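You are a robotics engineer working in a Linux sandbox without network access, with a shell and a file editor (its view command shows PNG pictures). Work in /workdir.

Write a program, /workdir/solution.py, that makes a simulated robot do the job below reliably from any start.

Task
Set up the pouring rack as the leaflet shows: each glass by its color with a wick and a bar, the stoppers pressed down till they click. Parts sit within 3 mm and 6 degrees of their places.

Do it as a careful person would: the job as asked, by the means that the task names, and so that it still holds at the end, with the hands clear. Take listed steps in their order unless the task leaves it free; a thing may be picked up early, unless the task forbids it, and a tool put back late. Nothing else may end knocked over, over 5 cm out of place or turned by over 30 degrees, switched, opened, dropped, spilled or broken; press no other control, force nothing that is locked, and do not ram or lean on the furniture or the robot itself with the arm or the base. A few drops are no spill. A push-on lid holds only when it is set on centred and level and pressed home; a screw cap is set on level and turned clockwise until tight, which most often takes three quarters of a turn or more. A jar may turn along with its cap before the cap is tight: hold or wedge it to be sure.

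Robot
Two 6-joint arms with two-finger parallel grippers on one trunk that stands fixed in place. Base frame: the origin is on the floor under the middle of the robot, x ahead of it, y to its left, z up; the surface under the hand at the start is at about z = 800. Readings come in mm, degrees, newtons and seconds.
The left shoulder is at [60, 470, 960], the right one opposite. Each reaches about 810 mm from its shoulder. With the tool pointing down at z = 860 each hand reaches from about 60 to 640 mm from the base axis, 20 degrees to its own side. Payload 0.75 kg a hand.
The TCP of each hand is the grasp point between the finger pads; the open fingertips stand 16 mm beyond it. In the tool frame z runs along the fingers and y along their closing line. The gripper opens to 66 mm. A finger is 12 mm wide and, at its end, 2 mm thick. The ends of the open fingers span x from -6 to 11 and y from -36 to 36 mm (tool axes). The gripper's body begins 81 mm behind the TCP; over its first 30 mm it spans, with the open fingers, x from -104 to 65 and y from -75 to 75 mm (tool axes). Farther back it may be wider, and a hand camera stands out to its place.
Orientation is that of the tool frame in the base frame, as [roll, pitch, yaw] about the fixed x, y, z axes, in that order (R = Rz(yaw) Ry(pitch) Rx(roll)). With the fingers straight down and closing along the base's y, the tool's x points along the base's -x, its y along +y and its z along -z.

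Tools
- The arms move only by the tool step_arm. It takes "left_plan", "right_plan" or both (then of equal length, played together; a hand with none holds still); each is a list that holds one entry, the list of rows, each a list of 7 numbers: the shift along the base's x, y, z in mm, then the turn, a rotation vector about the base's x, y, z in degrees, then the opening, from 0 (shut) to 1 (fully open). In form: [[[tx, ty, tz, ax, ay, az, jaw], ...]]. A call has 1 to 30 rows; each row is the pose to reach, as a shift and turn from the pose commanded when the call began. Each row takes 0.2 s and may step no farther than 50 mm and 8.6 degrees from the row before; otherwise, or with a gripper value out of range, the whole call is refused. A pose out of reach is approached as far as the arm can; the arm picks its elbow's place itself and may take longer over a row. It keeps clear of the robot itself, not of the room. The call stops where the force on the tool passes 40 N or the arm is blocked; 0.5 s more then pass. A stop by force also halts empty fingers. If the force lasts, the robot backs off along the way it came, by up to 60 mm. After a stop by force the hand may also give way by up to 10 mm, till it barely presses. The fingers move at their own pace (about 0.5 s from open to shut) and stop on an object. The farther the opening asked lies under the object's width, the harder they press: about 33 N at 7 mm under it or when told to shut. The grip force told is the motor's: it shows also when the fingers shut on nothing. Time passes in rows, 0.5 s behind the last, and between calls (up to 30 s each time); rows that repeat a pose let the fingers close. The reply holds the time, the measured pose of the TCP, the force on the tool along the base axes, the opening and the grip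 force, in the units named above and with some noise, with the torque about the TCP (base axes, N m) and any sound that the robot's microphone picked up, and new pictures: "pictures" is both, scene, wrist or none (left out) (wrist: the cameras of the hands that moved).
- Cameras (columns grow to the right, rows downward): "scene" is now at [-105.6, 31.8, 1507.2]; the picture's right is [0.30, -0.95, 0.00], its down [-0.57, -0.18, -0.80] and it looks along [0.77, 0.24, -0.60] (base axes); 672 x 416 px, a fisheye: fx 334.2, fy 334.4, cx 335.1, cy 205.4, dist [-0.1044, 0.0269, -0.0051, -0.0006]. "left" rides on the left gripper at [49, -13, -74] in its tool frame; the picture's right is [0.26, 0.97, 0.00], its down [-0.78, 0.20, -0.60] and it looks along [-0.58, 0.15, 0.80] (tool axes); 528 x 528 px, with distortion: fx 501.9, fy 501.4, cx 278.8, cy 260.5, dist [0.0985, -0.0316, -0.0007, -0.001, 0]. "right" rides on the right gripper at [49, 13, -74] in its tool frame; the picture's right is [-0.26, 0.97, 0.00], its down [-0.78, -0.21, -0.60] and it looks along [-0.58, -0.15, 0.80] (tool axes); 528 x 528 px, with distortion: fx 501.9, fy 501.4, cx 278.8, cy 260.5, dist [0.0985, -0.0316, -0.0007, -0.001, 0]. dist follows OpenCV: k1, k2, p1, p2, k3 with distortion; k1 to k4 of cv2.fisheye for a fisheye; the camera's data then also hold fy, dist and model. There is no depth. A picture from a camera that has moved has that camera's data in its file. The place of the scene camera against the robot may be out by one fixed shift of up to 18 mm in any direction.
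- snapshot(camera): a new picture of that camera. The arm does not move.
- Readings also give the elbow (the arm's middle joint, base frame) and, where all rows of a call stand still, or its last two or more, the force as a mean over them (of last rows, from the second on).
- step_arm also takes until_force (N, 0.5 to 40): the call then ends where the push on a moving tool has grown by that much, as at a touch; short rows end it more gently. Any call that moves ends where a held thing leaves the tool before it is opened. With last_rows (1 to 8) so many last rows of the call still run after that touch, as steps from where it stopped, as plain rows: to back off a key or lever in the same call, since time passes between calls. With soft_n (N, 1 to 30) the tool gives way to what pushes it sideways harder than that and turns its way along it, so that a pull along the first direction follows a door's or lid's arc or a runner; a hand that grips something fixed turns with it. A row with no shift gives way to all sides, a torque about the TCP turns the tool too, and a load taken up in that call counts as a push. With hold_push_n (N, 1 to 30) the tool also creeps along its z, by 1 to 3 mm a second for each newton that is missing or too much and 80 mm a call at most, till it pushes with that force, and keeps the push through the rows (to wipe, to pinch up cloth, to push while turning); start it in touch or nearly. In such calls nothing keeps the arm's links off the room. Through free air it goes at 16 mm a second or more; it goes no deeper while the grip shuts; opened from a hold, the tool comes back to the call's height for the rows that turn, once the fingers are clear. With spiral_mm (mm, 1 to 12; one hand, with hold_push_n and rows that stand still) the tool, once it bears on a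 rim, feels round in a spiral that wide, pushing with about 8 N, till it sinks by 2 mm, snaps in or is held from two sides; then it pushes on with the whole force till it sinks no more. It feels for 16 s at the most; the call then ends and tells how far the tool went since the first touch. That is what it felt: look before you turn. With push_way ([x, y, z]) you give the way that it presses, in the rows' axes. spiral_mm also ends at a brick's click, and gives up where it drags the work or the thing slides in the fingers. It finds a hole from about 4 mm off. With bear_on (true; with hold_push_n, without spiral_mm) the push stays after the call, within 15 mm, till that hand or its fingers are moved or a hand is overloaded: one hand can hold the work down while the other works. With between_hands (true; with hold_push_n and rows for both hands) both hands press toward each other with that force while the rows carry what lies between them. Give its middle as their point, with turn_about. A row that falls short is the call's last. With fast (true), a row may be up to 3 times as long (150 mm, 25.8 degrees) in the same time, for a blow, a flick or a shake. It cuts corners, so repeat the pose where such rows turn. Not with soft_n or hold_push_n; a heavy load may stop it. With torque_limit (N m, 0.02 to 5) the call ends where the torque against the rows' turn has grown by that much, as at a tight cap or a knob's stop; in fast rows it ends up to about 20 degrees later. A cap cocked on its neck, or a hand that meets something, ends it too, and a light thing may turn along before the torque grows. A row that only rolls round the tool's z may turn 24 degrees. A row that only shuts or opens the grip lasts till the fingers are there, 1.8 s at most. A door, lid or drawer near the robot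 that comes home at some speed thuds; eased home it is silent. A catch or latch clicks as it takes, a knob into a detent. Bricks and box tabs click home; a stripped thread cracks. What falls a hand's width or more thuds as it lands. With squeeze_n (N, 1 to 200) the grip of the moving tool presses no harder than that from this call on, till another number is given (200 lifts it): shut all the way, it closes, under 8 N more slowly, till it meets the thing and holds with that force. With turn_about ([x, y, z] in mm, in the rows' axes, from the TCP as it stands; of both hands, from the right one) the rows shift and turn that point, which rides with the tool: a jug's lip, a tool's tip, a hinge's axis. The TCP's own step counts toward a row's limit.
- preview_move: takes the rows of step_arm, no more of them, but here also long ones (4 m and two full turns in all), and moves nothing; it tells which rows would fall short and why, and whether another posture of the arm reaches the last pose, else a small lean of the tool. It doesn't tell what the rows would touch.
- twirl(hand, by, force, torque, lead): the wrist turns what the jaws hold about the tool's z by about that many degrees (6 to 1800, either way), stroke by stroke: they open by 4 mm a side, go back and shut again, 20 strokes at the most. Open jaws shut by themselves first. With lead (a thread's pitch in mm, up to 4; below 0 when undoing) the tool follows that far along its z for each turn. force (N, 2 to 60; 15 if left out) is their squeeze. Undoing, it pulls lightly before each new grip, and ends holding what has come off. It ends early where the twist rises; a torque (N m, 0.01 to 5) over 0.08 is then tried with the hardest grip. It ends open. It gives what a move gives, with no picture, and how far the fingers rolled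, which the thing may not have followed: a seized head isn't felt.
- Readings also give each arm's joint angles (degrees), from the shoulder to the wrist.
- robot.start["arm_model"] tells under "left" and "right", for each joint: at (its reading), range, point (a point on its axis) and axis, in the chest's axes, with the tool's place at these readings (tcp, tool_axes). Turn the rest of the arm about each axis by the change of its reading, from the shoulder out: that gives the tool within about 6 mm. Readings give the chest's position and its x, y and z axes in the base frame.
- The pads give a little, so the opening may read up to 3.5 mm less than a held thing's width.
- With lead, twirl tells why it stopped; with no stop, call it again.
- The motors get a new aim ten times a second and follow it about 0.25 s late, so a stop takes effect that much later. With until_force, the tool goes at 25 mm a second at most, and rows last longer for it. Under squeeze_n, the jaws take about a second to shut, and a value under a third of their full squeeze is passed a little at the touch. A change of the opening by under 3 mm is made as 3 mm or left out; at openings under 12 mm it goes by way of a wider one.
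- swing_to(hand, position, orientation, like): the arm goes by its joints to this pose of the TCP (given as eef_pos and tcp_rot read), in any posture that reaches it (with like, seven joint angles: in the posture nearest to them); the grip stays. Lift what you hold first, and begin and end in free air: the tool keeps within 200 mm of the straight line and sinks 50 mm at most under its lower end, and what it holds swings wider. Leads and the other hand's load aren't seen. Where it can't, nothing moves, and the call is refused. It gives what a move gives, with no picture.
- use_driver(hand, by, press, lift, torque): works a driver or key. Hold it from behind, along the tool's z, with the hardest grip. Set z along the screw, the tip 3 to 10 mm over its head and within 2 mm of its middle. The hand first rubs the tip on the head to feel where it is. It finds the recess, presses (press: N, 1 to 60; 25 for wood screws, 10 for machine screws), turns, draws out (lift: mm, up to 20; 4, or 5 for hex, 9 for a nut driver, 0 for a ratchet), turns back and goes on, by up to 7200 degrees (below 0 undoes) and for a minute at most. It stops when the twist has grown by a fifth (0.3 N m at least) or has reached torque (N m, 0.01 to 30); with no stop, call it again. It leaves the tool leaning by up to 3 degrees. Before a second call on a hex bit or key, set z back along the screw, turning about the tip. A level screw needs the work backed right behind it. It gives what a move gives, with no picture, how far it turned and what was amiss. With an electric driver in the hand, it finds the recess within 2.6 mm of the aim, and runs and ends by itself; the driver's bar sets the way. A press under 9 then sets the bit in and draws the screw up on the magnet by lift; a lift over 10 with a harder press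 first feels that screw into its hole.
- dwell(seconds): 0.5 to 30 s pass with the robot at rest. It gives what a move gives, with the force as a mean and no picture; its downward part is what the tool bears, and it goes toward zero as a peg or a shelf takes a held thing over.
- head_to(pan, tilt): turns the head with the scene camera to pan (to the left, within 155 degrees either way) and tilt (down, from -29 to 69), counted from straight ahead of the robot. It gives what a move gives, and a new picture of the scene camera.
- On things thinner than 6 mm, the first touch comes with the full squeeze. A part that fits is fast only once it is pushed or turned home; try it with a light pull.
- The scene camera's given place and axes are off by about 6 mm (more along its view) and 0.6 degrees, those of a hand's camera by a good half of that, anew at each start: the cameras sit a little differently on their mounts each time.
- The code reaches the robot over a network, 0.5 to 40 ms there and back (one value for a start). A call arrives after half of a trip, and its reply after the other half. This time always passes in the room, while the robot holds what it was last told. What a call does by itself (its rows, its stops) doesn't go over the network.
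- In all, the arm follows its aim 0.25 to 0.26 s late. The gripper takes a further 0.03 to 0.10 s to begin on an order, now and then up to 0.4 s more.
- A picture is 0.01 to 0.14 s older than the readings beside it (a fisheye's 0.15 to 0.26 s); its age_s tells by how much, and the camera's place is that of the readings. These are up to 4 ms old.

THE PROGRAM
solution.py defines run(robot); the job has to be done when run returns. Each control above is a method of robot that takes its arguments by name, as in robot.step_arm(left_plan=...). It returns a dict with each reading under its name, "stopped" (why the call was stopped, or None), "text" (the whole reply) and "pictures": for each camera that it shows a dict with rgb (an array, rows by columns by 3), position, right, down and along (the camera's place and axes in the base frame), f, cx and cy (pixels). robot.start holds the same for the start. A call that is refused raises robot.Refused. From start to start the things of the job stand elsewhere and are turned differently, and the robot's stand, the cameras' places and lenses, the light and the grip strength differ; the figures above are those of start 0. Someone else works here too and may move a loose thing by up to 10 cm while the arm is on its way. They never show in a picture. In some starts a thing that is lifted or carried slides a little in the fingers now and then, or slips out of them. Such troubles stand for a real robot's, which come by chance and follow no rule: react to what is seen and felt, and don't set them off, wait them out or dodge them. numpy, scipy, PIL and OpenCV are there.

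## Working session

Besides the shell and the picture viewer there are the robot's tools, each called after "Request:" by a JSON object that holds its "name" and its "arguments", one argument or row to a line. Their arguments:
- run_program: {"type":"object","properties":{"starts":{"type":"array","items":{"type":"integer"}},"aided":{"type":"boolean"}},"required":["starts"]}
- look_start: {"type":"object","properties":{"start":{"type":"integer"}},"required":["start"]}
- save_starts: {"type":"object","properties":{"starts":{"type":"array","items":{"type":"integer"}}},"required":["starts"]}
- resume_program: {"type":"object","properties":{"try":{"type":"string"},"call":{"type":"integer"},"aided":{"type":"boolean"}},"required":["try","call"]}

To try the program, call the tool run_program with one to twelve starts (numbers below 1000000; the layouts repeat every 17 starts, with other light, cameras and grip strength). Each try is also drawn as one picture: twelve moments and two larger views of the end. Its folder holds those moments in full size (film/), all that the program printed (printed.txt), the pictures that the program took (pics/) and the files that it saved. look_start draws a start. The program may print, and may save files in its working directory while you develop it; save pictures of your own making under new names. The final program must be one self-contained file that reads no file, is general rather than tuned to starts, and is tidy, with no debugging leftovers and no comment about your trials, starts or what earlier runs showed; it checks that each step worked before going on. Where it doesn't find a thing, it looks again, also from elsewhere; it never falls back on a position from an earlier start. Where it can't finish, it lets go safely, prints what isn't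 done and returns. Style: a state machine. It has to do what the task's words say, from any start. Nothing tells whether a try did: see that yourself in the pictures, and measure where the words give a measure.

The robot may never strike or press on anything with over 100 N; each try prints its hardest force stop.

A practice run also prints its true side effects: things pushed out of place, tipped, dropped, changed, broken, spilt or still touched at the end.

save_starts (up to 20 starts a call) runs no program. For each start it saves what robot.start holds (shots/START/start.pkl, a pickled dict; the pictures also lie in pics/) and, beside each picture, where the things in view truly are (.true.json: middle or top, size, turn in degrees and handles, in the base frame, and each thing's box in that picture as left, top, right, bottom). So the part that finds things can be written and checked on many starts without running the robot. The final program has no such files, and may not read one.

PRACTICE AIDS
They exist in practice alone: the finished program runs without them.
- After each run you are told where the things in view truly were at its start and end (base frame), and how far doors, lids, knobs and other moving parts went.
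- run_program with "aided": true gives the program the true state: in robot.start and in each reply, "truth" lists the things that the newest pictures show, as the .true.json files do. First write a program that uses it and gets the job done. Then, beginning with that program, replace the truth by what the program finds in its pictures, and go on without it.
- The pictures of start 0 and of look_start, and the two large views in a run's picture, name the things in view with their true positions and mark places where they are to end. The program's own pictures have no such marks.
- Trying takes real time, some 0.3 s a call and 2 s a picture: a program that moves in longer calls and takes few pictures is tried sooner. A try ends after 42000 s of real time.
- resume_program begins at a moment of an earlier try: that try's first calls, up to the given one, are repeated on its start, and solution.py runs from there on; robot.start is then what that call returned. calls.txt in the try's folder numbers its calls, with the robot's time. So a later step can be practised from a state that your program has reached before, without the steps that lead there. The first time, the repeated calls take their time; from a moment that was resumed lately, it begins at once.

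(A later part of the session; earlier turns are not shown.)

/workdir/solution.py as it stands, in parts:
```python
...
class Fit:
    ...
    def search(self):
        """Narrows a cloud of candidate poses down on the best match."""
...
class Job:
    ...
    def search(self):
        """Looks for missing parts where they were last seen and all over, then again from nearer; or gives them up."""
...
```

Request:
{"name": "run_program", "arguments": {
  "starts": [119,120,121,123,126,127,131,132,135],
  "aided": true
}}

```text
start 119: the program ran to its end; ended at 3623 s after 1113 calls; force stops 0; side effects: none; picture: runs/044_start119/film.png
truly, at the start (base frame, mm): pouring rack middle [412.0, 20.0, 814.0], turned -94.0 degrees; pink votive glass middle [501.0, 218.0, 841.0], turned -75.0 degrees; votive wick middle [371.0, 444.0, 857.0], turned -89.0 degrees; wick bar middle [448.0, -131.0, 811.0], turned -94.0 degrees; teal votive glass middle [503.0, 462.0, 841.0], turned 114.0 degrees; votive wick middle [372.0, 366.0, 857.0], turned -89.0 degrees; wick bar middle [475.0, -205.0, 814.0], turned 0.0 degrees; yellow votive glass middle [468.0, 289.0, 841.0], turned -89.0 degrees; votive wick middle [373.0, 288.0, 857.0], turned -89.0 degrees; wick bar middle [530.0, -283.0, 814.0], turned -95.0 degrees; purple votive glass middle [501.0, 365.0, 841.0], turned -116.0 degrees; votive wick middle [374.0, 210.0, 857.0], turned -89.0 degrees; wick bar middle [489.0, -362.0, 814.0], turned -18.0 degrees; scent marker middle [411.0, -228.0, 857.0], turned 51.0 degrees; wick stopper middle [394.0, -164.0, 815.0], turned 47.0 degrees; wick stopper middle [362.0, -270.0, 815.0], turned -132.0 degrees
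truly, at the end (base frame, mm): pouring rack middle [412.0, 20.0, 814.0], turned -94.0 degrees; pink votive glass middle [501.0, 218.0, 841.0], turned -75.0 degrees; votive wick middle [371.0, 444.0, 857.0], turned -89.0 degrees; wick bar middle [448.0, -130.0, 811.0], turned -93.0 degrees; teal votive glass middle [503.0, 462.0, 841.0], turned 114.0 degrees; votive wick middle [372.0, 366.0, 857.0], turned -89.0 degrees; wick bar middle [475.0, -205.0, 814.0], turned 0.0 degrees; yellow votive glass middle [468.0, 289.0, 841.0], turned -89.0 degrees; votive wick middle [373.0, 288.0, 857.0], turned -89.0 degrees; wick bar middle [530.0, -283.0, 814.0], turned -95.0 degrees; purple votive glass middle [501.0, 365.0, 841.0], turned -116.0 degrees; wick bar middle [489.0, -362.0, 814.0], turned -18.0 degrees; scent marker middle [359.0, -175.0, 821.0], turned -64.0 degrees; wick stopper middle [394.0, -164.0, 815.0], turned 47.0 degrees; wick stopper middle [362.0, -270.0, 815.0], turned -132.0 degrees; wick stopper middle [316.0, -324.0, 807.0], turned -59.0 degrees
pick: the fingers shut to 11.1 mm on the marker
pick: the fingers shut to 10.9 mm on the marker
Not done: glass of the teal seat, glass of the pink seat, glass of the purple seat, glass of the yellow seat, wick of the teal seat, wick of the pink seat, wick of the purple seat, wick of the yellow seat, bar of the teal seat, bar of the pink seat, bar of the purple seat, bar of the yellow seat, stopper of the teal seat, stopper of the pink seat, stopper of the purple seat, stopper of the yellow seat, marker
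calls 1114 cpu 1193 MB 206

start 120: the program ran to its end; ended at 3215 s after 1108 calls; force stops 0; side effects: none; picture: runs/044_start120/film.png
truly, at the start (base frame, mm): pouring rack middle [350.0, -74.0, 814.0], turned -92.0 degrees; pink votive glass middle [443.0, 85.0, 841.0], turned 18.0 degrees; votive wick middle [317.0, 318.0, 857.0], turned -90.0 degrees; wick bar middle [399.0, -262.0, 814.0], turned 11.0 degrees; teal votive glass middle [453.0, 350.0, 841.0], turned -122.0 degrees; votive wick middle [317.0, 240.0, 857.0], turned -90.0 degrees; wick bar middle [481.0, -285.0, 811.0], turned -79.0 degrees; yellow votive glass middle [413.0, 162.0, 841.0], turned -90.0 degrees; votive wick middle [318.0, 162.0, 857.0], turned -90.0 degrees; wick bar middle [471.0, -369.0, 814.0], turned 92.0 degrees; purple votive glass middle [391.0, 257.0, 841.0], turned 107.0 degrees; votive wick middle [318.0, 84.0, 857.0], turned -90.0 degrees; wick bar middle [444.0, -456.0, 814.0], turned 165.0 degrees; scent marker middle [400.0, -531.0, 857.0], turned -180.0 degrees; wick stopper middle [354.0, -486.0, 815.0], turned 86.0 degrees; glass board middle [367.0, 201.0, 804.0], turned -90.0 degrees
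truly, at the end (base frame, mm): pouring rack middle [350.0, -74.0, 814.0], turned -92.0 degrees; pink votive glass middle [443.0, 85.0, 841.0], turned 18.0 degrees; votive wick middle [317.0, 318.0, 857.0], turned -90.0 degrees; wick bar middle [399.0, -261.0, 814.0], turned 11.0 degrees; teal votive glass middle [453.0, 350.0, 841.0], turned -122.0 degrees; votive wick middle [317.0, 240.0, 857.0], turned -90.0 degrees; wick bar middle [481.0, -285.0, 810.0], turned -79.0 degrees; yellow votive glass middle [413.0, 162.0, 841.0], turned -90.0 degrees; votive wick middle [318.0, 162.0, 857.0], turned -90.0 degrees; wick bar middle [471.0, -369.0, 814.0], turned 92.0 degrees; purple votive glass middle [391.0, 257.0, 841.0], turned 107.0 degrees; votive wick middle [318.0, 84.0, 857.0], turned -90.0 degrees; wick bar middle [444.0, -456.0, 814.0], turned 165.0 degrees; scent marker middle [392.0, -340.0, 821.0], turned -85.0 degrees; wick stopper middle [277.0, -360.0, 815.0], turned -134.0 degrees; wick stopper middle [288.0, -448.0, 815.0], turned 139.0 degrees
pick: the fingers shut to 0.0 mm on the marker
pick: the fingers shut to 0.0 mm on the marker
pick: the fingers shut to 10.8 mm on the marker
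pick: the fingers shut to 10.8 mm on the marker
pick: the fingers shut to 10.8 mm on the marker
pick: the fingers shut to 10.8 mm on the marker
pick: the fingers shut to 10.8 mm on the marker
pick: the fingers shut to 10.8 mm on the marker
pick: the fingers shut to 10.8 mm on the marker
pick: the fingers shut to 10.8 mm on the marker
pick: the fingers shut to 10.8 mm on the marker
pick: the fingers shut to 10.8 mm on the marker
pick: the fingers shut to 10.8 mm on the marker
pick: the fingers shut to 10.8 mm on the marker
pick: the fingers shut to 10.8 mm on the marker
Not done: glass of the teal seat, glass of the pink seat, glass of the purple seat, glass of the yellow seat, wick of the teal seat, wick of the pink seat, wick of the purple seat, wick of the yellow seat, bar of the teal seat, bar of the pink seat, bar of the purple seat, bar of the yellow seat, stopper of the teal seat, stopper of the pink seat, stopper of the purple seat, stopper of the yellow seat, marker
calls 1109 cpu 1254 MB 241

start 121: the program ran to its end; ended at 821 s after 415 calls; force stops 0; side effects: pour sign on the floor; picture: runs/044_start121/film.png
truly, at the start (base frame, mm): pouring rack middle [367.0, 32.0, 814.0], turned -90.0 degrees; pink votive glass middle [430.0, 205.0, 841.0], turned -84.0 degrees; wick bar middle [386.0, -129.0, 814.0], turned -1.0 degrees; teal votive glass middle [432.0, 478.0, 841.0], turned -38.0 degrees; votive wick middle [318.0, 350.0, 857.0], turned -84.0 degrees; wick bar middle [435.0, -223.0, 814.0], turned -83.0 degrees; yellow votive glass middle [421.0, 283.0, 841.0], turned -84.0 degrees; votive wick middle [327.0, 272.0, 857.0], turned -84.0 degrees; wick bar middle [395.0, -306.0, 814.0], turned -7.0 degrees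; purple votive glass middle [442.0, 366.0, 841.0], turned 30.0 degrees; votive wick middle [335.0, 195.0, 857.0], turned -84.0 degrees; wick bar middle [420.0, -384.0, 814.0], turned 8.0 degrees; scent marker middle [373.0, -248.0, 857.0], turned 37.0 degrees; wick stopper middle [275.0, -246.0, 815.0], turned -119.0 degrees; wick stopper middle [284.0, -349.0, 815.0], turned -111.0 degrees; wick stopper middle [286.0, -424.0, 815.0], turned 13.0 degrees
truly, at the end (base frame, mm): pouring rack middle [367.0, 32.0, 814.0], turned -90.0 degrees; pink votive glass middle [430.0, 205.0, 841.0], turned -84.0 degrees; votive wick middle [310.0, 427.0, 857.0], turned -84.0 degrees; wick bar middle [386.0, -129.0, 814.0], turned -1.0 degrees; teal votive glass middle [432.0, 478.0, 841.0], turned -38.0 degrees; votive wick middle [318.0, 350.0, 857.0], turned -84.0 degrees; wick bar middle [435.0, -223.0, 814.0], turned -83.0 degrees; yellow votive glass middle [421.0, 283.0, 841.0], turned -84.0 degrees; votive wick middle [327.0, 272.0, 857.0], turned -84.0 degrees; wick bar middle [395.0, -306.0, 814.0], turned -7.0 degrees; purple votive glass middle [442.0, 366.0, 841.0], turned 30.0 degrees; votive wick middle [335.0, 195.0, 857.0], turned -84.0 degrees; wick bar middle [420.0, -384.0, 814.0], turned 8.0 degrees; wick stopper middle [284.0, -349.0, 815.0], turned -111.0 degrees; wick stopper middle [286.0, -424.0, 815.0], turned 13.0 degrees; gift tag middle [580.0, 565.0, 800.0], turned -84.0 degrees
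Not done: glass of the teal seat, glass of the pink seat, glass of the purple seat, glass of the yellow seat, wick of the teal seat, wick of the pink seat, wick of the purple seat, wick of the yellow seat, bar of the teal seat, bar of the pink seat, bar of the purple seat, bar of the yellow seat, stopper of the teal seat, stopper of the pink seat, stopper of the purple seat, stopper of the yellow seat, marker
calls 416 cpu 147 MB 198

start 123: the program ran to its end; ended at 2054 s after 1025 calls; force stops 0; side effects: none; picture: runs/044_start123/film.png
truly, at the start (base frame, mm): pouring rack middle [430.0, -130.0, 814.0], turned -90.0 degrees; pink votive glass middle [491.0, 39.0, 841.0], turned -77.0 degrees; votive wick middle [357.0, 277.0, 857.0], turned -87.0 degrees; wick bar middle [474.0, -272.0, 811.0], turned -52.0 degrees; teal votive glass middle [502.0, 310.0, 841.0], turned 89.0 degrees; votive wick middle [361.0, 199.0, 857.0], turned -87.0 degrees; wick bar middle [475.0, -355.0, 814.0], turned 0.0 degrees; yellow votive glass middle [459.0, 126.0, 841.0], turned -87.0 degrees; votive wick middle [364.0, 121.0, 857.0], turned -87.0 degrees; wick bar middle [511.0, -424.0, 814.0], turned 137.0 degrees; purple votive glass middle [451.0, 220.0, 841.0], turned -106.0 degrees; votive wick middle [368.0, 43.0, 857.0], turned -87.0 degrees; wick bar middle [475.0, -475.0, 814.0], turned 0.0 degrees; scent marker middle [389.0, -431.0, 857.0], turned -38.0 degrees; wick stopper middle [360.0, -244.0, 807.0], turned -159.0 degrees; wick stopper middle [337.0, -482.0, 815.0], turned 115.0 degrees
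truly, at the end (base frame, mm): pouring rack middle [430.0, -130.0, 814.0], turned -90.0 degrees; pink votive glass middle [491.0, 39.0, 841.0], turned -77.0 degrees; votive wick middle [357.0, 277.0, 857.0], turned -87.0 degrees; wick bar middle [474.0, -271.0, 811.0], turned -52.0 degrees; teal votive glass middle [502.0, 310.0, 841.0], turned 89.0 degrees; votive wick middle [361.0, 199.0, 857.0], turned -87.0 degrees; wick bar middle [475.0, -355.0, 814.0], turned 0.0 degrees; yellow votive glass middle [459.0, 126.0, 841.0], turned -87.0 degrees; votive wick middle [364.0, 121.0, 857.0], turned -87.0 degrees; wick bar middle [511.0, -424.0, 814.0], turned 137.0 degrees; purple votive glass middle [451.0, 220.0, 841.0], turned -106.0 degrees; wick bar middle [475.0, -475.0, 814.0], turned 0.0 degrees; scent marker middle [391.0, -402.0, 821.0], turned -22.0 degrees; wick stopper middle [338.0, -485.0, 815.0], turned 115.0 degrees; wick stopper middle [319.0, -429.0, 807.0], turned 154.0 degrees; bar board middle [430.0, -420.0, 810.0], turned -90.0 degrees
pick: the fingers shut to 11.0 mm on the marker
pick: the fingers shut to 11.0 mm on the marker
pick: the fingers shut to 10.8 mm on the marker
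pick: the fingers shut to 10.8 mm on the marker
pick: the fingers shut to 10.8 mm on the marker
pick: the fingers shut to 11.0 mm on the marker
pick: the fingers shut to 10.8 mm on the marker
pick: the fingers shut to 11.0 mm on the marker
pick: the fingers shut to 11.0 mm on the marker
pick: the fingers shut to 10.8 mm on the marker
pick: the fingers shut to 11.0 mm on the marker
pick: the fingers shut to 11.0 mm on the marker
pick: the fingers shut to 11.0 mm on the marker
Not done: glass of the teal seat, glass of the pink seat, glass of the purple seat, glass of the yellow seat, wick of the teal seat, wick of the pink seat, wick of the purple seat, wick of the yellow seat, bar of the teal seat, bar of the pink seat, bar of the purple seat, bar of the yellow seat, stopper of the teal seat, stopper of the pink seat, stopper of the purple seat, stopper of the yellow seat, marker
calls 1026 cpu 621 MB 227

start 126: the program ran to its end; ended at 1339 s after 766 calls; force stops 0; side effects: none; picture: runs/044_start126/film.png
truly, at the start (base frame, mm): pouring rack middle [435.0, -130.0, 814.0], turned -91.0 degrees; pink votive glass middle [519.0, 66.0, 841.0], turned 165.0 degrees; votive wick middle [357.0, 313.0, 857.0], turned -84.0 degrees; wick bar middle [475.0, -295.0, 814.0], turned 0.0 degrees; teal votive glass middle [436.0, 326.0, 841.0], turned 56.0 degrees; votive wick middle [366.0, 235.0, 857.0], turned -84.0 degrees; wick bar middle [475.0, -355.0, 814.0], turned 0.0 degrees; yellow votive glass middle [456.0, 147.0, 841.0], turned 170.0 degrees; votive wick middle [375.0, 158.0, 857.0], turned -84.0 degrees; wick bar middle [457.0, -440.0, 814.0], turned 73.0 degrees; purple votive glass middle [460.0, 246.0, 841.0], turned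 -84.0 degrees; votive wick middle [383.0, 80.0, 857.0], turned -84.0 degrees; wick bar middle [533.0, -515.0, 811.0], turned -77.0 degrees; scent marker middle [414.0, -549.0, 857.0], turned -127.0 degrees; wick stopper middle [357.0, -248.0, 807.0], turned -169.0 degrees; wick stopper middle [399.0, -361.0, 815.0], turned 57.0 degrees
truly, at the end (base frame, mm): pouring rack middle [435.0, -130.0, 814.0], turned -91.0 degrees; pink votive glass middle [519.0, 66.0, 841.0], turned 165.0 degrees; votive wick middle [357.0, 313.0, 857.0], turned -84.0 degrees; wick bar middle [475.0, -295.0, 814.0], turned 0.0 degrees; teal votive glass middle [436.0, 326.0, 841.0], turned 56.0 degrees; votive wick middle [366.0, 235.0, 857.0], turned -84.0 degrees; wick bar middle [475.0, -355.0, 814.0], turned 0.0 degrees; yellow votive glass middle [456.0, 147.0, 841.0], turned 170.0 degrees; votive wick middle [375.0, 158.0, 857.0], turned -84.0 degrees; wick bar middle [457.0, -440.0, 814.0], turned 73.0 degrees; purple votive glass middle [460.0, 246.0, 841.0], turned -84.0 degrees; wick bar middle [534.0, -515.0, 811.0], turned -70.0 degrees; scent marker middle [532.0, -465.0, 816.0], turned -138.0 degrees; wick stopper middle [317.0, -484.0, 807.0], turned -153.0 degrees; wick stopper middle [337.0, -531.0, 815.0], turned -20.0 degrees; bar board middle [430.0, -420.0, 810.0], turned -90.0 degrees
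truly, parts that move: calculator zero key slides from 0 (shut) to 2 (open) mm: -0 at the start, -0 to -0 on the way, -0 at the end
pick: the fingers shut to 0.0 mm on the marker
Not done: glass of the teal seat, glass of the pink seat, glass of the purple seat, glass of the yellow seat, wick of the teal seat, wick of the pink seat, wick of the purple seat, wick of the yellow seat, bar of the teal seat, bar of the pink seat, bar of the purple seat, bar of the yellow seat, stopper of the teal seat, stopper of the pink seat, stopper of the purple seat, stopper of the yellow seat, marker
calls 767 cpu 191 MB 211

start 127: the program ran to its end; ended at 2726 s after 1113 calls; force stops 0; side effects: none; picture: runs/044_start127/film.png
truly, at the start (base frame, mm): pouring rack middle [393.0, -27.0, 814.0], turned -88.0 degrees; pink votive glass middle [430.0, 122.0, 841.0], turned -93.0 degrees; votive wick middle [323.0, 381.0, 857.0], turned -94.0 degrees; wick bar middle [430.0, -183.0, 814.0], turned -52.0 degrees; teal votive glass middle [412.0, 431.0, 838.0], turned -149.0 degrees; votive wick middle [318.0, 304.0, 857.0], turned -94.0 degrees; wick bar middle [408.0, -255.0, 814.0], turned 3.0 degrees; yellow votive glass middle [386.0, 230.0, 841.0], turned -93.0 degrees; votive wick middle [313.0, 226.0, 857.0], turned -94.0 degrees; wick bar middle [411.0, -315.0, 814.0], turned 3.0 degrees; purple votive glass middle [413.0, 297.0, 841.0], turned -94.0 degrees; votive wick middle [308.0, 148.0, 857.0], turned -94.0 degrees; wick bar middle [414.0, -375.0, 814.0], turned 3.0 degrees; scent marker middle [461.0, -420.0, 857.0], turned 55.0 degrees; wick stopper middle [342.0, -178.0, 815.0], turned -90.0 degrees; wick stopper middle [335.0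, -326.0, 815.0], turned -43.0 degrees
truly, at the end (base frame, mm): pouring rack middle [393.0, -27.0, 814.0], turned -88.0 degrees; pink votive glass middle [430.0, 122.0, 841.0], turned -93.0 degrees; votive wick middle [323.0, 381.0, 857.0], turned -94.0 degrees; wick bar middle [430.0, -182.0, 814.0], turned -52.0 degrees; teal votive glass middle [412.0, 431.0, 838.0], turned -149.0 degrees; votive wick middle [318.0, 304.0, 857.0], turned -94.0 degrees; wick bar middle [408.0, -255.0, 814.0], turned 3.0 degrees; yellow votive glass middle [386.0, 230.0, 841.0], turned -93.0 degrees; votive wick middle [313.0, 226.0, 857.0], turned -94.0 degrees; wick bar middle [411.0, -314.0, 814.0], turned 3.0 degrees; purple votive glass middle [413.0, 297.0, 841.0], turned -94.0 degrees; votive wick middle [308.0, 148.0, 857.0], turned -94.0 degrees; wick bar middle [414.0, -374.0, 814.0], turned 3.0 degrees; scent marker middle [379.0, -280.0, 821.0], turned 161.0 degrees; wick stopper middle [336.0, -325.0, 815.0], turned -44.0 degrees; bar board middle [367.0, -322.0, 810.0], turned -87.0 degrees
e fingers shut to 8.4 mm on the marker
pick: the fingers shut to 8.4 mm on the marker
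pick: the fingers shut to 8.4 mm on the marker
pick: the fingers shut to 8.4 mm on the marker
pick: the fingers shut to 8.4 mm on the marker
pick: the fingers shut to 8.4 mm on the marker
pick: the fingers shut to 8.4 mm on the marker
pick: the fingers shut to 8.4 mm on the marker
pick: the fingers shut to 8.4 mm on the marker
pick: the fingers shut to 8.4 mm on the marker
pick: the fingers shut to 8.4 mm on the marker
pick: the fingers shut to 8.4 mm on the marker
pick: the fingers shut to 8.4 mm on the marker
pick: the fingers shut to 8.4 mm on the marker
pick: the fingers shut to 8.4 mm on the marker
pick: the fingers shut to 8.4 mm on the marker
pick: the fingers shut to 8.4 mm on the marker
pick: the fingers shut to 8.4 mm on the marker
pick: the fingers shut to 8.4 mm on the marker
pick: the fingers shut to 8.4 mm on the marker
pick: the fingers shut to 8.4 mm on the marker
pick: the fingers shut to 8.4 mm on the marker
pick: the fingers shut to 8.4 mm on the marker
pick: the fingers shut to 8.4 mm on the marker
pick: the fingers shut to 8.4 mm on the marker
pick: the fingers shut to 8.4 mm on the marker
pick: the fingers shut to 8.4 mm on the marker
pick: the fingers shut to 8.4 mm on the marker
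pick: the fingers shut to 8.4 mm on the marker
pick: the fingers shut to 8.4 mm on the marker
pick: the fingers shut to 8.4 mm on the marker
pick: the fingers shut to 8.4 mm on the marker
pick: the fingers shut to 8.4 mm on the marker
pick: the fingers shut to 8.4 mm on the marker
pick: the fingers shut to 8.4 mm on the marker
pick: the fingers shut to 8.4 mm on the marker
pick: the fingers shut to 8.4 mm on the marker
pick: the fingers shut to 8.4 mm on the marker
pick: the fingers shut to 8.4 mm on the marker
pick: the fingers shut to 8.4 mm on the marker
pick: the fingers shut to 8.4 mm on the marker
pick: the fingers shut to 8.4 mm on the marker
pick: the fingers shut to 8.4 mm on the marker
pick: the fingers shut to 8.4 mm on the marker
Not done: glass of the teal seat, glass of the pink seat, glass of the purple seat, glass of the yellow seat, wick of the teal seat, wick of the pink seat, wick of the purple seat, wick of the yellow seat, bar of the teal seat, bar of the pink seat, bar of the purple seat, bar of the yellow seat, stopper of the teal seat, stopper of the pink seat, stopper of the purple seat, stopper of the yellow seat, marker
calls 1114 cpu 1399 MB 193

start 131: the program ran to its end; ended at 1772 s after 1118 calls; force stops 0; side effects: none; picture: runs/044_start131/film.png
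truly, at the start (base frame, mm): pouring rack middle [443.0, -32.0, 814.0], turned -88.0 degrees; pink votive glass middle [518.0, 152.0, 841.0], turned -116.0 degrees; votive wick middle [364.0, 381.0, 857.0], turned -86.0 degrees; wick bar middle [447.0, -168.0, 814.0], turned 18.0 degrees; teal votive glass middle [477.0, 419.0, 841.0], turned -48.0 degrees; votive wick middle [369.0, 303.0, 857.0], turned -86.0 degrees; wick bar middle [454.0, -270.0, 814.0], turned -149.0 degrees; yellow votive glass middle [469.0, 231.0, 841.0], turned -86.0 degrees; votive wick middle [375.0, 225.0, 857.0], turned -86.0 degrees; wick bar middle [475.0, -315.0, 814.0], turned 0.0 degrees; purple votive glass middle [464.0, 309.0, 841.0], turned -86.0 degrees; votive wick middle [380.0, 147.0, 857.0], turned -86.0 degrees; wick bar middle [479.0, -408.0, 814.0], turned -172.0 degrees; scent marker middle [413.0, -444.0, 857.0], turned -1.0 degrees; wick stopper middle [375.0, -203.0, 815.0], turned -90.0 degrees; bar board middle [430.0, -320.0, 810.0], turned -90.0 degrees
truly, at the end (base frame, mm): pouring rack middle [443.0, -32.0, 814.0], turned -88.0 degrees; pink votive glass middle [518.0, 152.0, 841.0], turned -116.0 degrees; votive wick middle [364.0, 381.0, 857.0], turned -86.0 degrees; wick bar middle [447.0, -168.0, 814.0], turned 18.0 degrees; teal votive glass middle [477.0, 419.0, 841.0], turned -48.0 degrees; votive wick middle [369.0, 303.0, 857.0], turned -86.0 degrees; wick bar middle [454.0, -270.0, 814.0], turned -149.0 degrees; yellow votive glass middle [469.0, 231.0, 841.0], turned -86.0 degrees; votive wick middle [375.0, 225.0, 857.0], turned -86.0 degrees; wick bar middle [480.0, -320.0, 814.0], turned 6.0 degrees; purple votive glass middle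 [464.0, 309.0, 841.0], turned -86.0 degrees; votive wick middle [380.0, 147.0, 857.0], turned -86.0 degrees; wick bar middle [479.0, -408.0, 814.0], turned -172.0 degrees; scent marker middle [475.0, -366.0, 858.0], turned -45.0 degrees; wick stopper middle [375.0, -203.0, 815.0], turned -90.0 degrees; wick stopper middle [315.0, -234.0, 807.0], turned 19.0 degrees
Not done: glass of the teal seat, glass of the pink seat, glass of the purple seat, glass of the yellow seat, wick of the teal seat, wick of the pink seat, wick of the purple seat, wick of the yellow seat, bar of the teal seat, bar of the pink seat, bar of the purple seat, bar of the yellow seat, stopper of the teal seat, stopper of the pink seat, stopper of the purple seat, stopper of the yellow seat, marker
calls 1119 cpu 163 MB 213

start 132: the program ran to its end; ended at 2449 s after 1107 calls; force stops 0; side effects: none; picture: runs/044_start132/film.png
truly, at the start (base frame, mm): pouring rack middle [357.0, -19.0, 814.0], turned -92.0 degrees; pink votive glass middle [447.0, 127.0, 841.0], turned -15.0 degrees; votive wick middle [311.0, 373.0, 857.0], turned -89.0 degrees; wick bar middle [457.0, -177.0, 814.0], turned -3.0 degrees; teal votive glass middle [437.0, 435.0, 837.0], turned 97.0 degrees; votive wick middle [312.0, 295.0, 857.0], turned -89.0 degrees; wick bar middle [447.0, -239.0, 814.0], turned 158.0 degrees; yellow votive glass middle [409.0, 219.0, 841.0], turned -89.0 degrees; votive wick middle [314.0, 217.0, 857.0], turned -89.0 degrees; wick bar middle [427.0, -312.0, 814.0], turned -1.0 degrees; purple votive glass middle [398.0, 349.0, 841.0], turned 139.0 degrees; votive wick middle [315.0, 139.0, 857.0], turned -89.0 degrees; wick bar middle [428.0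, -394.0, 814.0], turned 156.0 degrees; scent marker middle [384.0, -490.0, 849.0], turned 79.0 degrees; wick stopper middle [314.0, -172.0, 815.0], turned 103.0 degrees; wick stopper middle [290.0, -328.0, 815.0], turned 65.0 degrees
truly, at the end (base frame, mm): pouring rack middle [357.0, -19.0, 814.0], turned -92.0 degrees; pink votive glass middle [447.0, 127.0, 841.0], turned -15.0 degrees; votive wick middle [311.0, 373.0, 857.0], turned -89.0 degrees; wick bar middle [457.0, -177.0, 814.0], turned -3.0 degrees; teal votive glass middle [437.0, 435.0, 837.0], turned 97.0 degrees; votive wick middle [312.0, 295.0, 857.0], turned -89.0 degrees; wick bar middle [448.0, -239.0, 814.0], turned 158.0 degrees; yellow votive glass middle [409.0, 219.0, 841.0], turned -89.0 degrees; votive wick middle [314.0, 217.0, 857.0], turned -89.0 degrees; wick bar middle [427.0, -312.0, 814.0], turned -1.0 degrees; purple votive glass middle [398.0, 349.0, 841.0], turned 139.0 degrees; votive wick middle [315.0, 139.0, 857.0], turned -89.0 degrees; wick bar middle [428.0, -394.0, 814.0], turned 156.0 degrees; scent marker middle [414.0, -240.0, 821.0], turned 123.0 degrees; wick stopper middle [314.0, -172.0, 815.0], turned 103.0 degrees; bar board middle [382.0, -316.0, 810.0], turned -91.0 degrees
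pick: the fingers shut to 10.8 mm on the marker
pick: the fingers shut to 10.8 mm on the marker
pick: the fingers shut to 10.8 mm on the marker
pick: the fingers shut to 10.8 mm on the marker
pick: the fingers shut to 10.8 mm on the marker
pick: the fingers shut to 10.8 mm on the marker
pick: the fingers shut to 10.8 mm on the marker
pick: the fingers shut to 10.8 mm on the marker
pick: the fingers shut to 10.8 mm on the marker
pick: the fingers shut to 10.8 mm on the marker
pick: the fingers shut to 10.8 mm on the marker
pick: the fingers shut to 10.8 mm on the marker
pick: the fingers shut to 10.8 mm on the marker
pick: the fingers shut to 10.8 mm on the marker
pick: the fingers shut to 10.8 mm on the marker
pick: the fingers shut to 10.8 mm on the marker
pick: the fingers shut to 10.8 mm on the marker
pick: the fingers shut to 10.8 mm on the marker
pick: the fingers shut to 10.8 mm on the marker
pick: the fingers shut to 10.8 mm on the marker
pick: the fingers shut to 10.8 mm on the marker
pick: the fingers shut to 10.8 mm on the marker
pick: the fingers shut to 0.0 mm on the marker
pick: the fingers shut to 0.0 mm on the marker
pick: the fingers shut to 10.8 mm on the marker
pick: the fingers shut to 10.8 mm on the marker
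pick: the fingers shut to 10.8 mm on the marker
pick: the fingers shut to 10.8 mm on the marker
pick: the fingers shut to 10.8 mm on the marker
Not done: glass of the teal seat, glass of the pink seat, glass of the purple seat, glass of the yellow seat, wick of the teal seat, wick of the pink seat, wick of the purple seat, wick of the yellow seat, bar of the teal seat, bar of the pink seat, bar of the purple seat, bar of the yellow seat, stopper of the teal seat, stopper of the pink seat, stopper of the purple seat, stopper of the yellow seat, marker
calls 1108 cpu 921 MB 222

start 135: the program ran to its end; ended at 1543 s after 924 calls; force stops 0; side effects: none; picture: runs/044_start135/film.png
truly, at the start (base frame, mm): pouring rack middle [380.0, -80.0, 814.0], turned -90.0 degrees; pink votive glass middle [429.0, 66.0, 841.0], turned 111.0 degrees; votive wick middle [317.0, 321.0, 857.0], turned -86.0 degrees; wick bar middle [423.0, -261.0, 814.0], turned 109.0 degrees; teal votive glass middle [386.0, 381.0, 838.0], turned -88.0 degrees; votive wick middle [322.0, 243.0, 857.0], turned -86.0 degrees; wick bar middle [439.0, -325.0, 811.0], turned -4.0 degrees; yellow votive glass middle [422.0, 172.0, 841.0], turned -86.0 degrees; votive wick middle [327.0, 165.0, 857.0], turned -86.0 degrees; wick bar middle [405.0, -370.0, 814.0], turned -1.0 degrees; purple votive glass middle [395.0, 273.0, 841.0], turned 173.0 degrees; votive wick middle [332.0, 88.0, 857.0], turned -86.0 degrees; wick bar middle [404.0, -430.0, 814.0], turned -1.0 degrees; scent marker middle [336.0, -370.0, 857.0], turned 13.0 degrees; wick stopper middle [270.0, -318.0, 815.0], turned -79.0 degrees; self-inking stamp middle [550.0, 70.0, 835.0], turned -90.0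 degrees
truly, at the end (base frame, mm): pouring rack middle [380.0, -80.0, 814.0], turned -90.0 degrees; pink votive glass middle [429.0, 66.0, 841.0], turned 111.0 degrees; votive wick middle [317.0, 321.0, 857.0], turned -86.0 degrees; wick bar middle [423.0, -260.0, 814.0], turned 109.0 degrees; teal votive glass middle [386.0, 381.0, 838.0], turned -88.0 degrees; votive wick middle [322.0, 243.0, 857.0], turned -86.0 degrees; wick bar middle [440.0, -325.0, 811.0], turned -4.0 degrees; yellow votive glass middle [422.0, 172.0, 841.0], turned -86.0 degrees; votive wick middle [327.0, 166.0, 857.0], turned -86.0 degrees; purple votive glass middle [395.0, 273.0, 841.0], turned 173.0 degrees; votive wick middle [332.0, 88.0, 857.0], turned -86.0 degrees; scent marker middle [353.0, 132.0, 814.0], turned 97.0 degrees; glass board middle [374.0, 208.0, 804.0], turned -86.0 degrees; self-inking stamp middle [550.0, 70.0, 835.0], turned -90.0 degrees; rubber stamp middle [550.0, 150.0, 834.0], turned -90.0 degrees; rubber stamp middle [550.0, 230.0, 834.0], turned -90.0 degrees
Not done: glass of the teal seat, glass of the pink seat, glass of the purple seat, glass of the yellow seat, wick of the teal seat, wick of the pink seat, wick of the purple seat, wick of the yellow seat, bar of the teal seat, bar of the pink seat, bar of the purple seat, bar of the yellow seat, stopper of the teal seat, stopper of the pink seat, stopper of the purple seat, stopper of the yellow seat, marker
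calls 925 cpu 228 MB 218
```

```bash
cd /workdir; for r in runs/044_*; do echo "$r n=$(grep -c ^REL $r/trace.txt) $(grep FELL $r/trace.txt | cut -c5-130 | tr '\n' '|')"; done; grep -h ^REL runs/044_*/trace.txt | python3 -c "
import sys,re,collections
C=collections.defaultdict(list)
for l in sys.stdin:
    v=l.split()[1]; t=eval(re.search(r'true (\[.*?\])',l).group(1)); t=[90 if x is None else x for x in t]
    C[v].append((max(t[2:]),'FELL' in l,float(l.split('push')[1].split()[0])))
for v,x in C.items(): print(v,len(x),'fell',sum(a[1] for a in x),'tilt>=2',sum(a[0]>=2 for a in x),'push %.1f'%(sum(a[2] for a in x)/len(x)))
"; tail -30 runs/044_start121/trace.txt | cut -c1-150
```

```text
runs/044_start119 n=2 low3.3 165 w12 lean 52 push 4.0 1.7 off [1.5 -0.5 0.9] tilt 0.9 true [1, 1, 49, 81] z 50.0 FELL|
runs/044_start120 n=2 low3.3 172 w12 lean 52 push 5.4 1.6 off [0.7 -0.5 0.4] tilt 0.3 true [1, 1, 81, 81] z 50.0 FELL|
runs/044_start121 n=3 firm 195 w34 lean 15 push 3.6 -0.8 off [-0.2 -0.9 0.9] tilt 1.8 true [1, 1, 129, 89] z 50.0 FELL|
runs/044_start123 n=18 firm 544 w34 lean 12 push 6.2 -0.2 off [-1.3 -2.8 -0.1] tilt 1.4 true [2, 2, 83, 84] z 50.0 FELL|low2 577 w34 lean 42 push 1.4 1.4 off [0.4 -0.6 1.6] tilt 0.4 true [2, 2, 78, 77] z 50.0 FELL|firm 659 w12 lean 30 push 6.5 -1.7 off [2.4 -1.4 -0.2] tilt 0.4 true [2, 2, 90, 81] z 50.0 FELL|
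runs/044_start126 n=18 low2 504 w12 lean 20 push 4.6 0.6 off [-2.4 -0.8 0.3] tilt 0.4 true [1, 1, 79, 89] z 50.0 FELL|low2 695 w12 lean 8 push 3.8 -0.7 off [-1.6 0.5 0.2] tilt 1.2 true [1, 1, 87, 87] z 50.0 FELL|
runs/044_start127 n=2 low3.3 162 w12 lean 52 push 5.2 1.8 off [0.1 -0.7 -0.1] tilt 0.4 true [0, 0, 17, 81] z 50.0 FELL|
runs/044_start131 n=34 low2 219 w34 lean 12 push 6.5 -0.5 off [-0.2 -0.4 0.9] tilt 0.6 true [1, 1, 28, 87] z 50.0 FELL|
runs/044_start132 n=9 firm 351 w12 lean 15 push 8.2 -1.7 off [2.6 -0.3 0.5] tilt 0.7 true [2, 2, 92, 81] z 50.0 FELL|
runs/044_start135 n=24 low3.3 259 w12 lean 20 push 7.0 1.8 off [-1.6 -2.8 -0.6] tilt 1.2 true [1, 1, 7, 99] z 50.0 FELL|firm 565 w12 lean 8 push 3.6 -0.8 off [0.8 -0.6 -0.3] tilt 1.4 true [2, 2, 89, 89] z 50.0 FELL|low3.3 917 w34 lean 52 push 4.7 -0.2 off [-0.2 -3.2 -1.8] tilt 1.9 true [1, 1, 89, 89] z 50.0 FELL|
low2 40 fell 4 tilt>=2 9 push 4.8
low3.3 38 fell 5 tilt>=2 9 push 5.0
firm 34 fell 5 tilt>=2 13 push 4.9
   hold@184 [0.2 -0.0 -0.0 0.5 0.5 -0.1] w 32.9 
carry@184
insert@184
   close_in off [0.1 0.5 -0.9] rot [0.2 0.1 0.1] F 1.81 q [ 55.   1. 122.  -4.  39.  14.]
   hold@190 [0.6 0.1 -0.2 0.6 -0.8 -0.5] w 32.9 
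   lower off [-0.8 0.5 -0.0] dF 0.2
seat@192
   cmd@197 thud, thud F -2.6
REL firm 195 w34 lean 15 push 3.6 -0.8 off [-0.2 -0.9 0.9] tilt 1.8 true [1, 1, 129, 89] z 50.0 FELL
locate@197 marker right w34 lean 12 from [ 279. -150.  857.] tilt 2.0 to [ 370. -230.  808.]
     fit bar 2 0.92/0.91 [0.3 0.5 0.1 0.3 0.1 0.1]
     fit bar 2 0.50/0.45 [-0.6 -3.6 0.8 20.2 -0.9 -0.0]
     fit bar 2 0.51/0.34 [2.1 3.0 -3.6 13.9 -1.9 -0.2]
     fit bar 2 0.49/0.43 [-0.6 -1.1 1.9 -10.7 0.4 0.0]
     fit bar 2 0.93/0.92 [0.3 0.5 0.1 0.3 0.1 0.1]
     fit stopper 2 0.85/0.84 [-0.1 0.3 -0.4 0.3 -0.2 0.0]
     fit stopper 1 0.90/0.90 [1.7 -0.2 1.3 -0.1 -0.9 -0.0]
     fit marker 2 0.05/0.05 [4.7 0.5 3.2 -1.5 3.8 3.1]
     fit marker 2 0.08/0.03 [4.9 -0.7 0.3 -2.3 10.6 7.6]
     fit marker 2 0.05/0.04 [-0.9 1.4 0.2 -0.9 -1.2 7.1]
     fit marker 2 0.14/0.08 [0.2 2.6 3.0 5.5 -4.2 2.3]
     fit marker 2 0.17/0.15 [-1.0 3.7 1.2 -2.4 -1.0 -3.2]
     fit marker 2 0.19/0.18 [3.0 12.0 -0.2 14.1 10.7 2.8]
     fit marker 2 0.21/0.17 [0.7 0.5 0.6 3.1 -0.1 -0.5]
     fit marker 2 0.19/0.09 [1.8 1.1 -1.8 -12.3 -2.5 0.6]
     fit marker 2 0.19/0.10 [0.1 0.1 -0.4 0.2 -0.5 0.2]
     fit marker 2 0.08/0.03 [4.9 -0.7 0.3 -2.3 10.6 7.6]
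     fit marker 2 0.05/0.04 [-0.9 1.4 0.2 -0.9 -1.2 7.1]
search@202
   cpu 102
```

View /workdir/runs/044_start121/film.png

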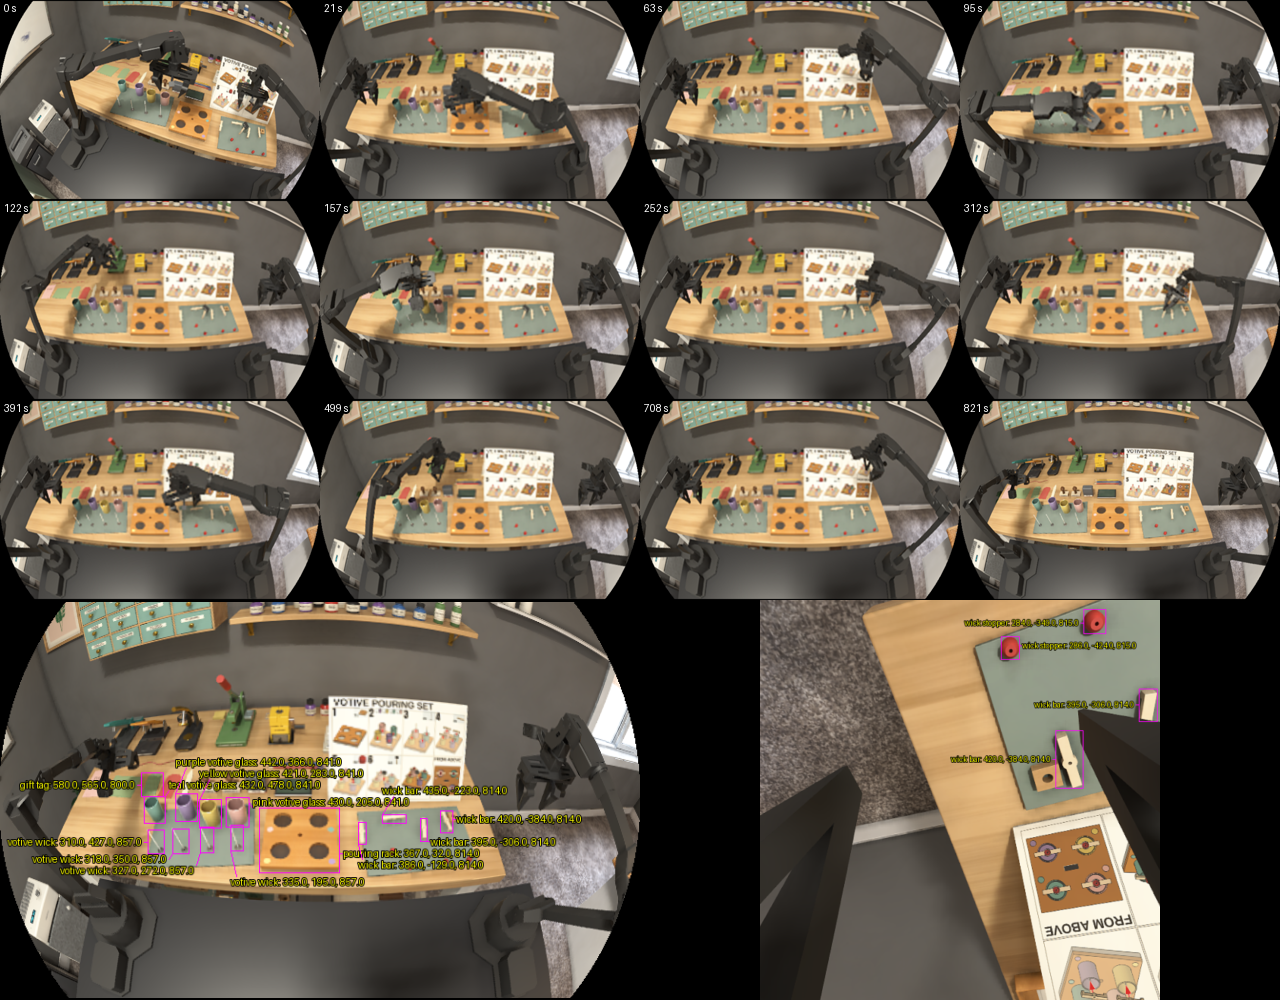

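```bash
cd /workdir; cat src/55_find.py; sed -n '/^def unsure/,/^def /p' src/*.py | head -20
```

```text
# ------------------------------------------------------------------------------- finding things

def find_rack(view, centre, reach, yaws, levels=(TABLE,), spread=(4, 4, 8, 0.1, 0.1, 3)):
    guess = scan(view, RACK, levels, centre, reach, yaws, step=3)[0][1]
    return Fit(RACK, guess, doubt(spread), [view])


def find_mat(view, centre):
    """The mat near a point: roughly by its green, then by its edges."""
    ground = np.moveaxis(np.mgrid[-280:281:5, -340:341:5, 0:1], 0, -1)[:, :, 0] + [*centre, TABLE]
    red, green, _ = np.moveaxis(view.shade(view.project(ground)), -1, 0)
    share = cv2.blur(np.clip(green - red, -0.1, 0.1), (64, 41))[20:-20, 32:-32]
    centre = ground[20:-20, 32:-32][np.unravel_index(share.argmax(), share.shape)]
    guesses = [scan(view, MAT, [TABLE], centre + aside * Y, 21, range(-20, 21, 2), step=3)[0] for aside in (-42, 0, 42)]
    return Fit(MAT, max(guesses, key=lambda guess: guess[0])[1], doubt([4, 4, 0.1, 0.1, 0.1, 2]), [view])


def unsure(kind, T, shift, lean, turn, pivot=None):
    """The covariance of a resting part that may be off by a shift, and lean or be turned about a point of it."""
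    frame = pose(kind.shape.centre if pivot is None else pivot, T[:3, :3].T)
    return doubt([shift, shift, min(shift, 3), lean, lean, 0 if kind.round and tilt(T) < 10 else turn], frame)


def side_up(kind, T, views, things):
    """The pose; that of a bar, which looks much alike from all sides, rolled about its length as it matches best."""
    if kind is not BAR:
        return T
    centre = pose(BAR.shape.centre)
    rolls = T @ centre @ pose(R=about(X, np.arange(0, 360, 90))) @ inv(centre)
    fits = [Fit(BAR.shape, roll, unsure(BAR, roll, 3, 5, 5), views, things) for roll in rolls]
    return rolls[np.argmax([fit.matched * fit.explained() for fit in fits])]


def showing(views, shape, T, things, share=0.5):
    """The views that show such a share of a shape, and not from so low that a mat's edge may hide it."""
    return [view for view in views if unit(view.pose[:3, 3] - T[:3, 3])[2] > 0.25
            and view.shows(view.pose, apply(T, shape.skin[::3]), things).mean() > share]


def colour(views, points, things):
    colours = np.vstack([view.colours(points, things) for view in views])
    return np.median(colours, 0) if len(colours) else np.full(3, np.nan)


def hue(colours):
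    """How much greener than red, and how much bluer than green, colours are."""
    return np.diff(np.log(np.add(colours, 10)))


def streak(views, T, things):
    """The share of a wick at T that differs from what is on either side of it."""
    ridge = np.concatenate([view.ridge(apply(T, WICK.swatch), 4, things) for view in views])
    return ridge.sum() / (len(ridge) + 3)


def hints(bench, views, kind, rests):
    """Poses, best first, at which the views may show a part of this kind on the table, a mat or the rack."""
    found, height = [], TABLE + MAT_THICKNESS
    for view, rest in itertools.product(views, rests):
        eye, axis = view.pose[:3, 3], view.pose[:3, 2]
        centre = eye + axis * (height + 25 - eye[2]) / min(axis[2], -0.5)
        for score, T in scan(view, kind.shape, [height], centre, 180, kind.yaws(rest), rest, count=8):
            sight = apply(T, kind.shape.centre) - eye
            for level in set(bench.level(ring(T[:3, 3], 8, 5)[:, :3])):
                at = shifted(T, sight * (level - height) / sight[2])
                if kind is WICK:
                    found.append((score + streak([view], at, ()), at))
                elif not kind.tint or kind.tint(*colour([view], apply(at, kind.swatch), ())):
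                    found.append((score, at))
    return [T for _, T in sorted(found, key=lambda hint: -hint[0])]


def strays(bench, views, kind):
    """Poses of lost parts: where they were and, for those that stood above the rack, near there at the same height."""
    poses = [part.pose for part in bench.lost if part.kind is kind]
    return poses + [T for was in poses if was[2, 3] > TABLE + RACK_TOP + 20 and tilt(was) < 15 for view in views[:4]
                    for _, T in scan(view, kind.shape, [was[2, 3]], was[:2, 3], 30, kind.yaws(np.eye(4)))]


def merit(bench, kind, fit, things):
    """How well a fit shows such a part.

    A wick has to show as a streak. A bar has to be pale and to show its ends, the more so on its side,
    as any two lines match its length. A stopper has to be red all over, and not sunk in what it rests
    on. The marker's edges are faint, but its stick is redder than its plate.
    """
    if not fit.matched or kind is GLASS:
        return fit.matched
    if kind is WICK:
        return fit.matched - max(0.6 - streak(fit.views, fit.pose, things), 0)
    swatch = apply(fit.pose, kind.swatch)
    if kind is BAR:
        ends = fit.share(lambda edges: abs(edges[:, 3]) < 0.9) + 0.1 * (abs(fit.pose[2, 1]) < 0.7)
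        return min(fit.matched, ends) + (0.08 if kind.tint(*colour(fit.views, swatch, things)) else -0.3)
    if kind is MARKER:
        stick = apply(fit.pose, np.outer(np.arange(12, 46, 3), Z))
        wood, plate = (colour(fit.views, points, things) + 5 for points in (stick, swatch))
        return fit.matched + 0.12 - 0.25 * (wood[0] / wood[2] < 1.1 * plate[0] / plate[2])
    colours = np.vstack([view.colours(swatch, things) for view in fit.views])
    sunk = bench.level(fit.pose[None, :3, 3])[0] - apply(fit.pose, kind.shape.skin)[:, 2].min()
    red = kind.tint(*colours.T).sum() / (len(colours) + 1)
    return fit.matched + red - 0.85 - 0.03 * np.clip(sunk - 1.5, 0, 3) - 0.08 * (tilt(fit.pose) > 135)


def best_fit(bench, kind, T, views, things):
    """The best match near a pose and its merit, allowing for parts that lean and a stopper that rests in any way."""
    def best(guesses):
        fits = [Fit(kind.shape, guess, prior, views, things) for guess, prior in guesses]
        return max(fits, key=lambda fit: merit(bench, kind, fit, things))

    T = side_up(kind, T, views, things)
    guesses = [(T, unsure(kind, T, 3, 5, 5))]
    if kind is GLASS:
        guesses.append((T, unsure(kind, T, 3, 12, 5, RIM * Z)))
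    if kind is WICK and bench.on_rack(Part(kind, T)):
        guesses.append((T, unsure(kind, T, 3, 12, 5, 0 * Z)))
    fit = best(guesses)
    for tilts, lean in (((0, 90, 180), 3), ((0, 90, 180), 3), ((35, 65, 120, 148), 9)) * (kind is STOPPER):
        sure = merit(bench, kind, fit, things)
        if lean > 3 and not 0.45 < sure < 0.85:
            break
        turned = [pose(apply(fit.pose, kind.shape.centre), about(Z, yaw) @ about(Y, angle)) @ pose(-kind.shape.centre)
                  for angle in tilts for yaw in range(0, 360, 45 if angle % 180 else 360)]
        other = best((guess, unsure(kind, guess, 3, lean, 15)) for guess in turned)
        fit = other if merit(bench, kind, other, things) > sure + 0.05 * (lean > 3) else fit
    fit = Fit(kind.shape, fit.pose, unsure(kind, fit.pose, 1.5, 3, 5), views, things)
    return fit.pose, merit(bench, kind, fit, things) * (len(showing(views, kind.shape, fit.pose, things)) > 1)


def discover(bench, views, kind, rests):
    """Adds to the bench the missing parts of a kind that the views show: clear ones, then the best of the rest."""
    tried, doubtful = [], []

    def vacant(T, overlap):
        centre = apply(T, kind.shape.centre)
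        return bench.in_front(centre[None])[0] and all(
            kind.shape.gap(inv(where) @ T[None], shape, 5)[0] > -overlap
            and norm(apply(where, shape.centre) - centre) > 13
            for shape, where in bench.solids() if not (kind is BAR and shape is WICK.shape))

    def accept(T):
        if bench.missing()[kind] and vacant(T, 3.5) and not bench.phantom(kind, T):
            part = Part(kind, T)
            part.colour = colour(views, apply(T, kind.swatch), bench.solids()) if kind is GLASS else None
            bench.parts.append(part)

    for T in strays(bench, views, kind) + hints(bench, views, kind, rests):
        if not bench.missing()[kind] or len(tried) > 40:
            break
        if any(norm((T - other)[:3, 3]) < 7 and T[:3, 2] @ other[:3, 2] > 0.9 for other in tried):
            continue
        if vacant(T, 6) and len(seen := showing(views, kind.shape, T, bench.solids())) > 1:
            tried.append(T)
            T, sure = best_fit(bench, kind, T, seen, bench.solids())
            if sure > 0.76:
                accept(T)
            elif sure > 0.62:
                doubtful.append((sure, T))
    for _, T in sorted(doubtful, key=lambda pair: -pair[0]):
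        accept(T)


def name_glasses(bench):
    """Shares out the open seats among the loose glasses by their hues; all at once, so that a colour cast cancels."""
    if glasses := [part for part in bench.loose() if part.kind is GLASS]:
        taken = [part.seat for part in bench.parts if part.kind is GLASS and part not in glasses]
        seats = [seat for seat in SEATS if seat not in taken]
        seen, known = hue([glass.colour for glass in glasses]), hue([COLOURS[seat] for seat in seats])
        for i, j in zip(*linear_sum_assignment(norm(seen[:, None] - known, axis=-1) ** 2)):
            glasses[i].seat = seats[j]


def take_stock(bench, views, parts, fallen=False):
    """Brings some loose parts up to date with the views, and looks for missing ones; tells whether any had moved.

    Stoppers may always have fallen over, other parts once they are lost or if `fallen` says so.
    """
    moved = False
    for part in parts:
        things, before = bench.solids(part), part.pose
        if seen := showing(views, part.shape, before, things, 0.7):
            T = side_up(part.kind, before, seen, things)
            fit = Fit(part.shape, T, unsure(part.kind, T, 3, 3, 4), seen, things)
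            if fit.worst < 0.3 or fit.matched < 0.5 and len(seen) > 1 and part.kind is not MARKER:
                bench.lose(part)
                moved = True
            elif len(seen) > 1:
                part.pose = fit.pose
                moved |= norm(apply(fit.pose - before, part.shape.centre)) > 6 or tilt(inv(before) @ T) > 45
    for kind in bench.missing():
        discover(bench, views, kind, kind.rests[:1])
    for kind in bench.missing():
        if fallen or kind is STOPPER or any(part.kind is kind for part in bench.lost):
            discover(bench, views, kind, kind.rests[1:])
    name_glasses(bench)
    return moved
def unsure(kind, T, shift, lean, turn, pivot=None):
    """The covariance of a resting part that may be off by a shift, and lean or be turned about a point of it."""
    frame = pose(kind.shape.centre if pivot is None else pivot, T[:3, :3].T)
    return doubt([shift, shift, min(shift, 3), lean, lean, 0 if kind.round and tilt(T) < 10 else turn], frame)


def side_up(kind, T, views, things):
```

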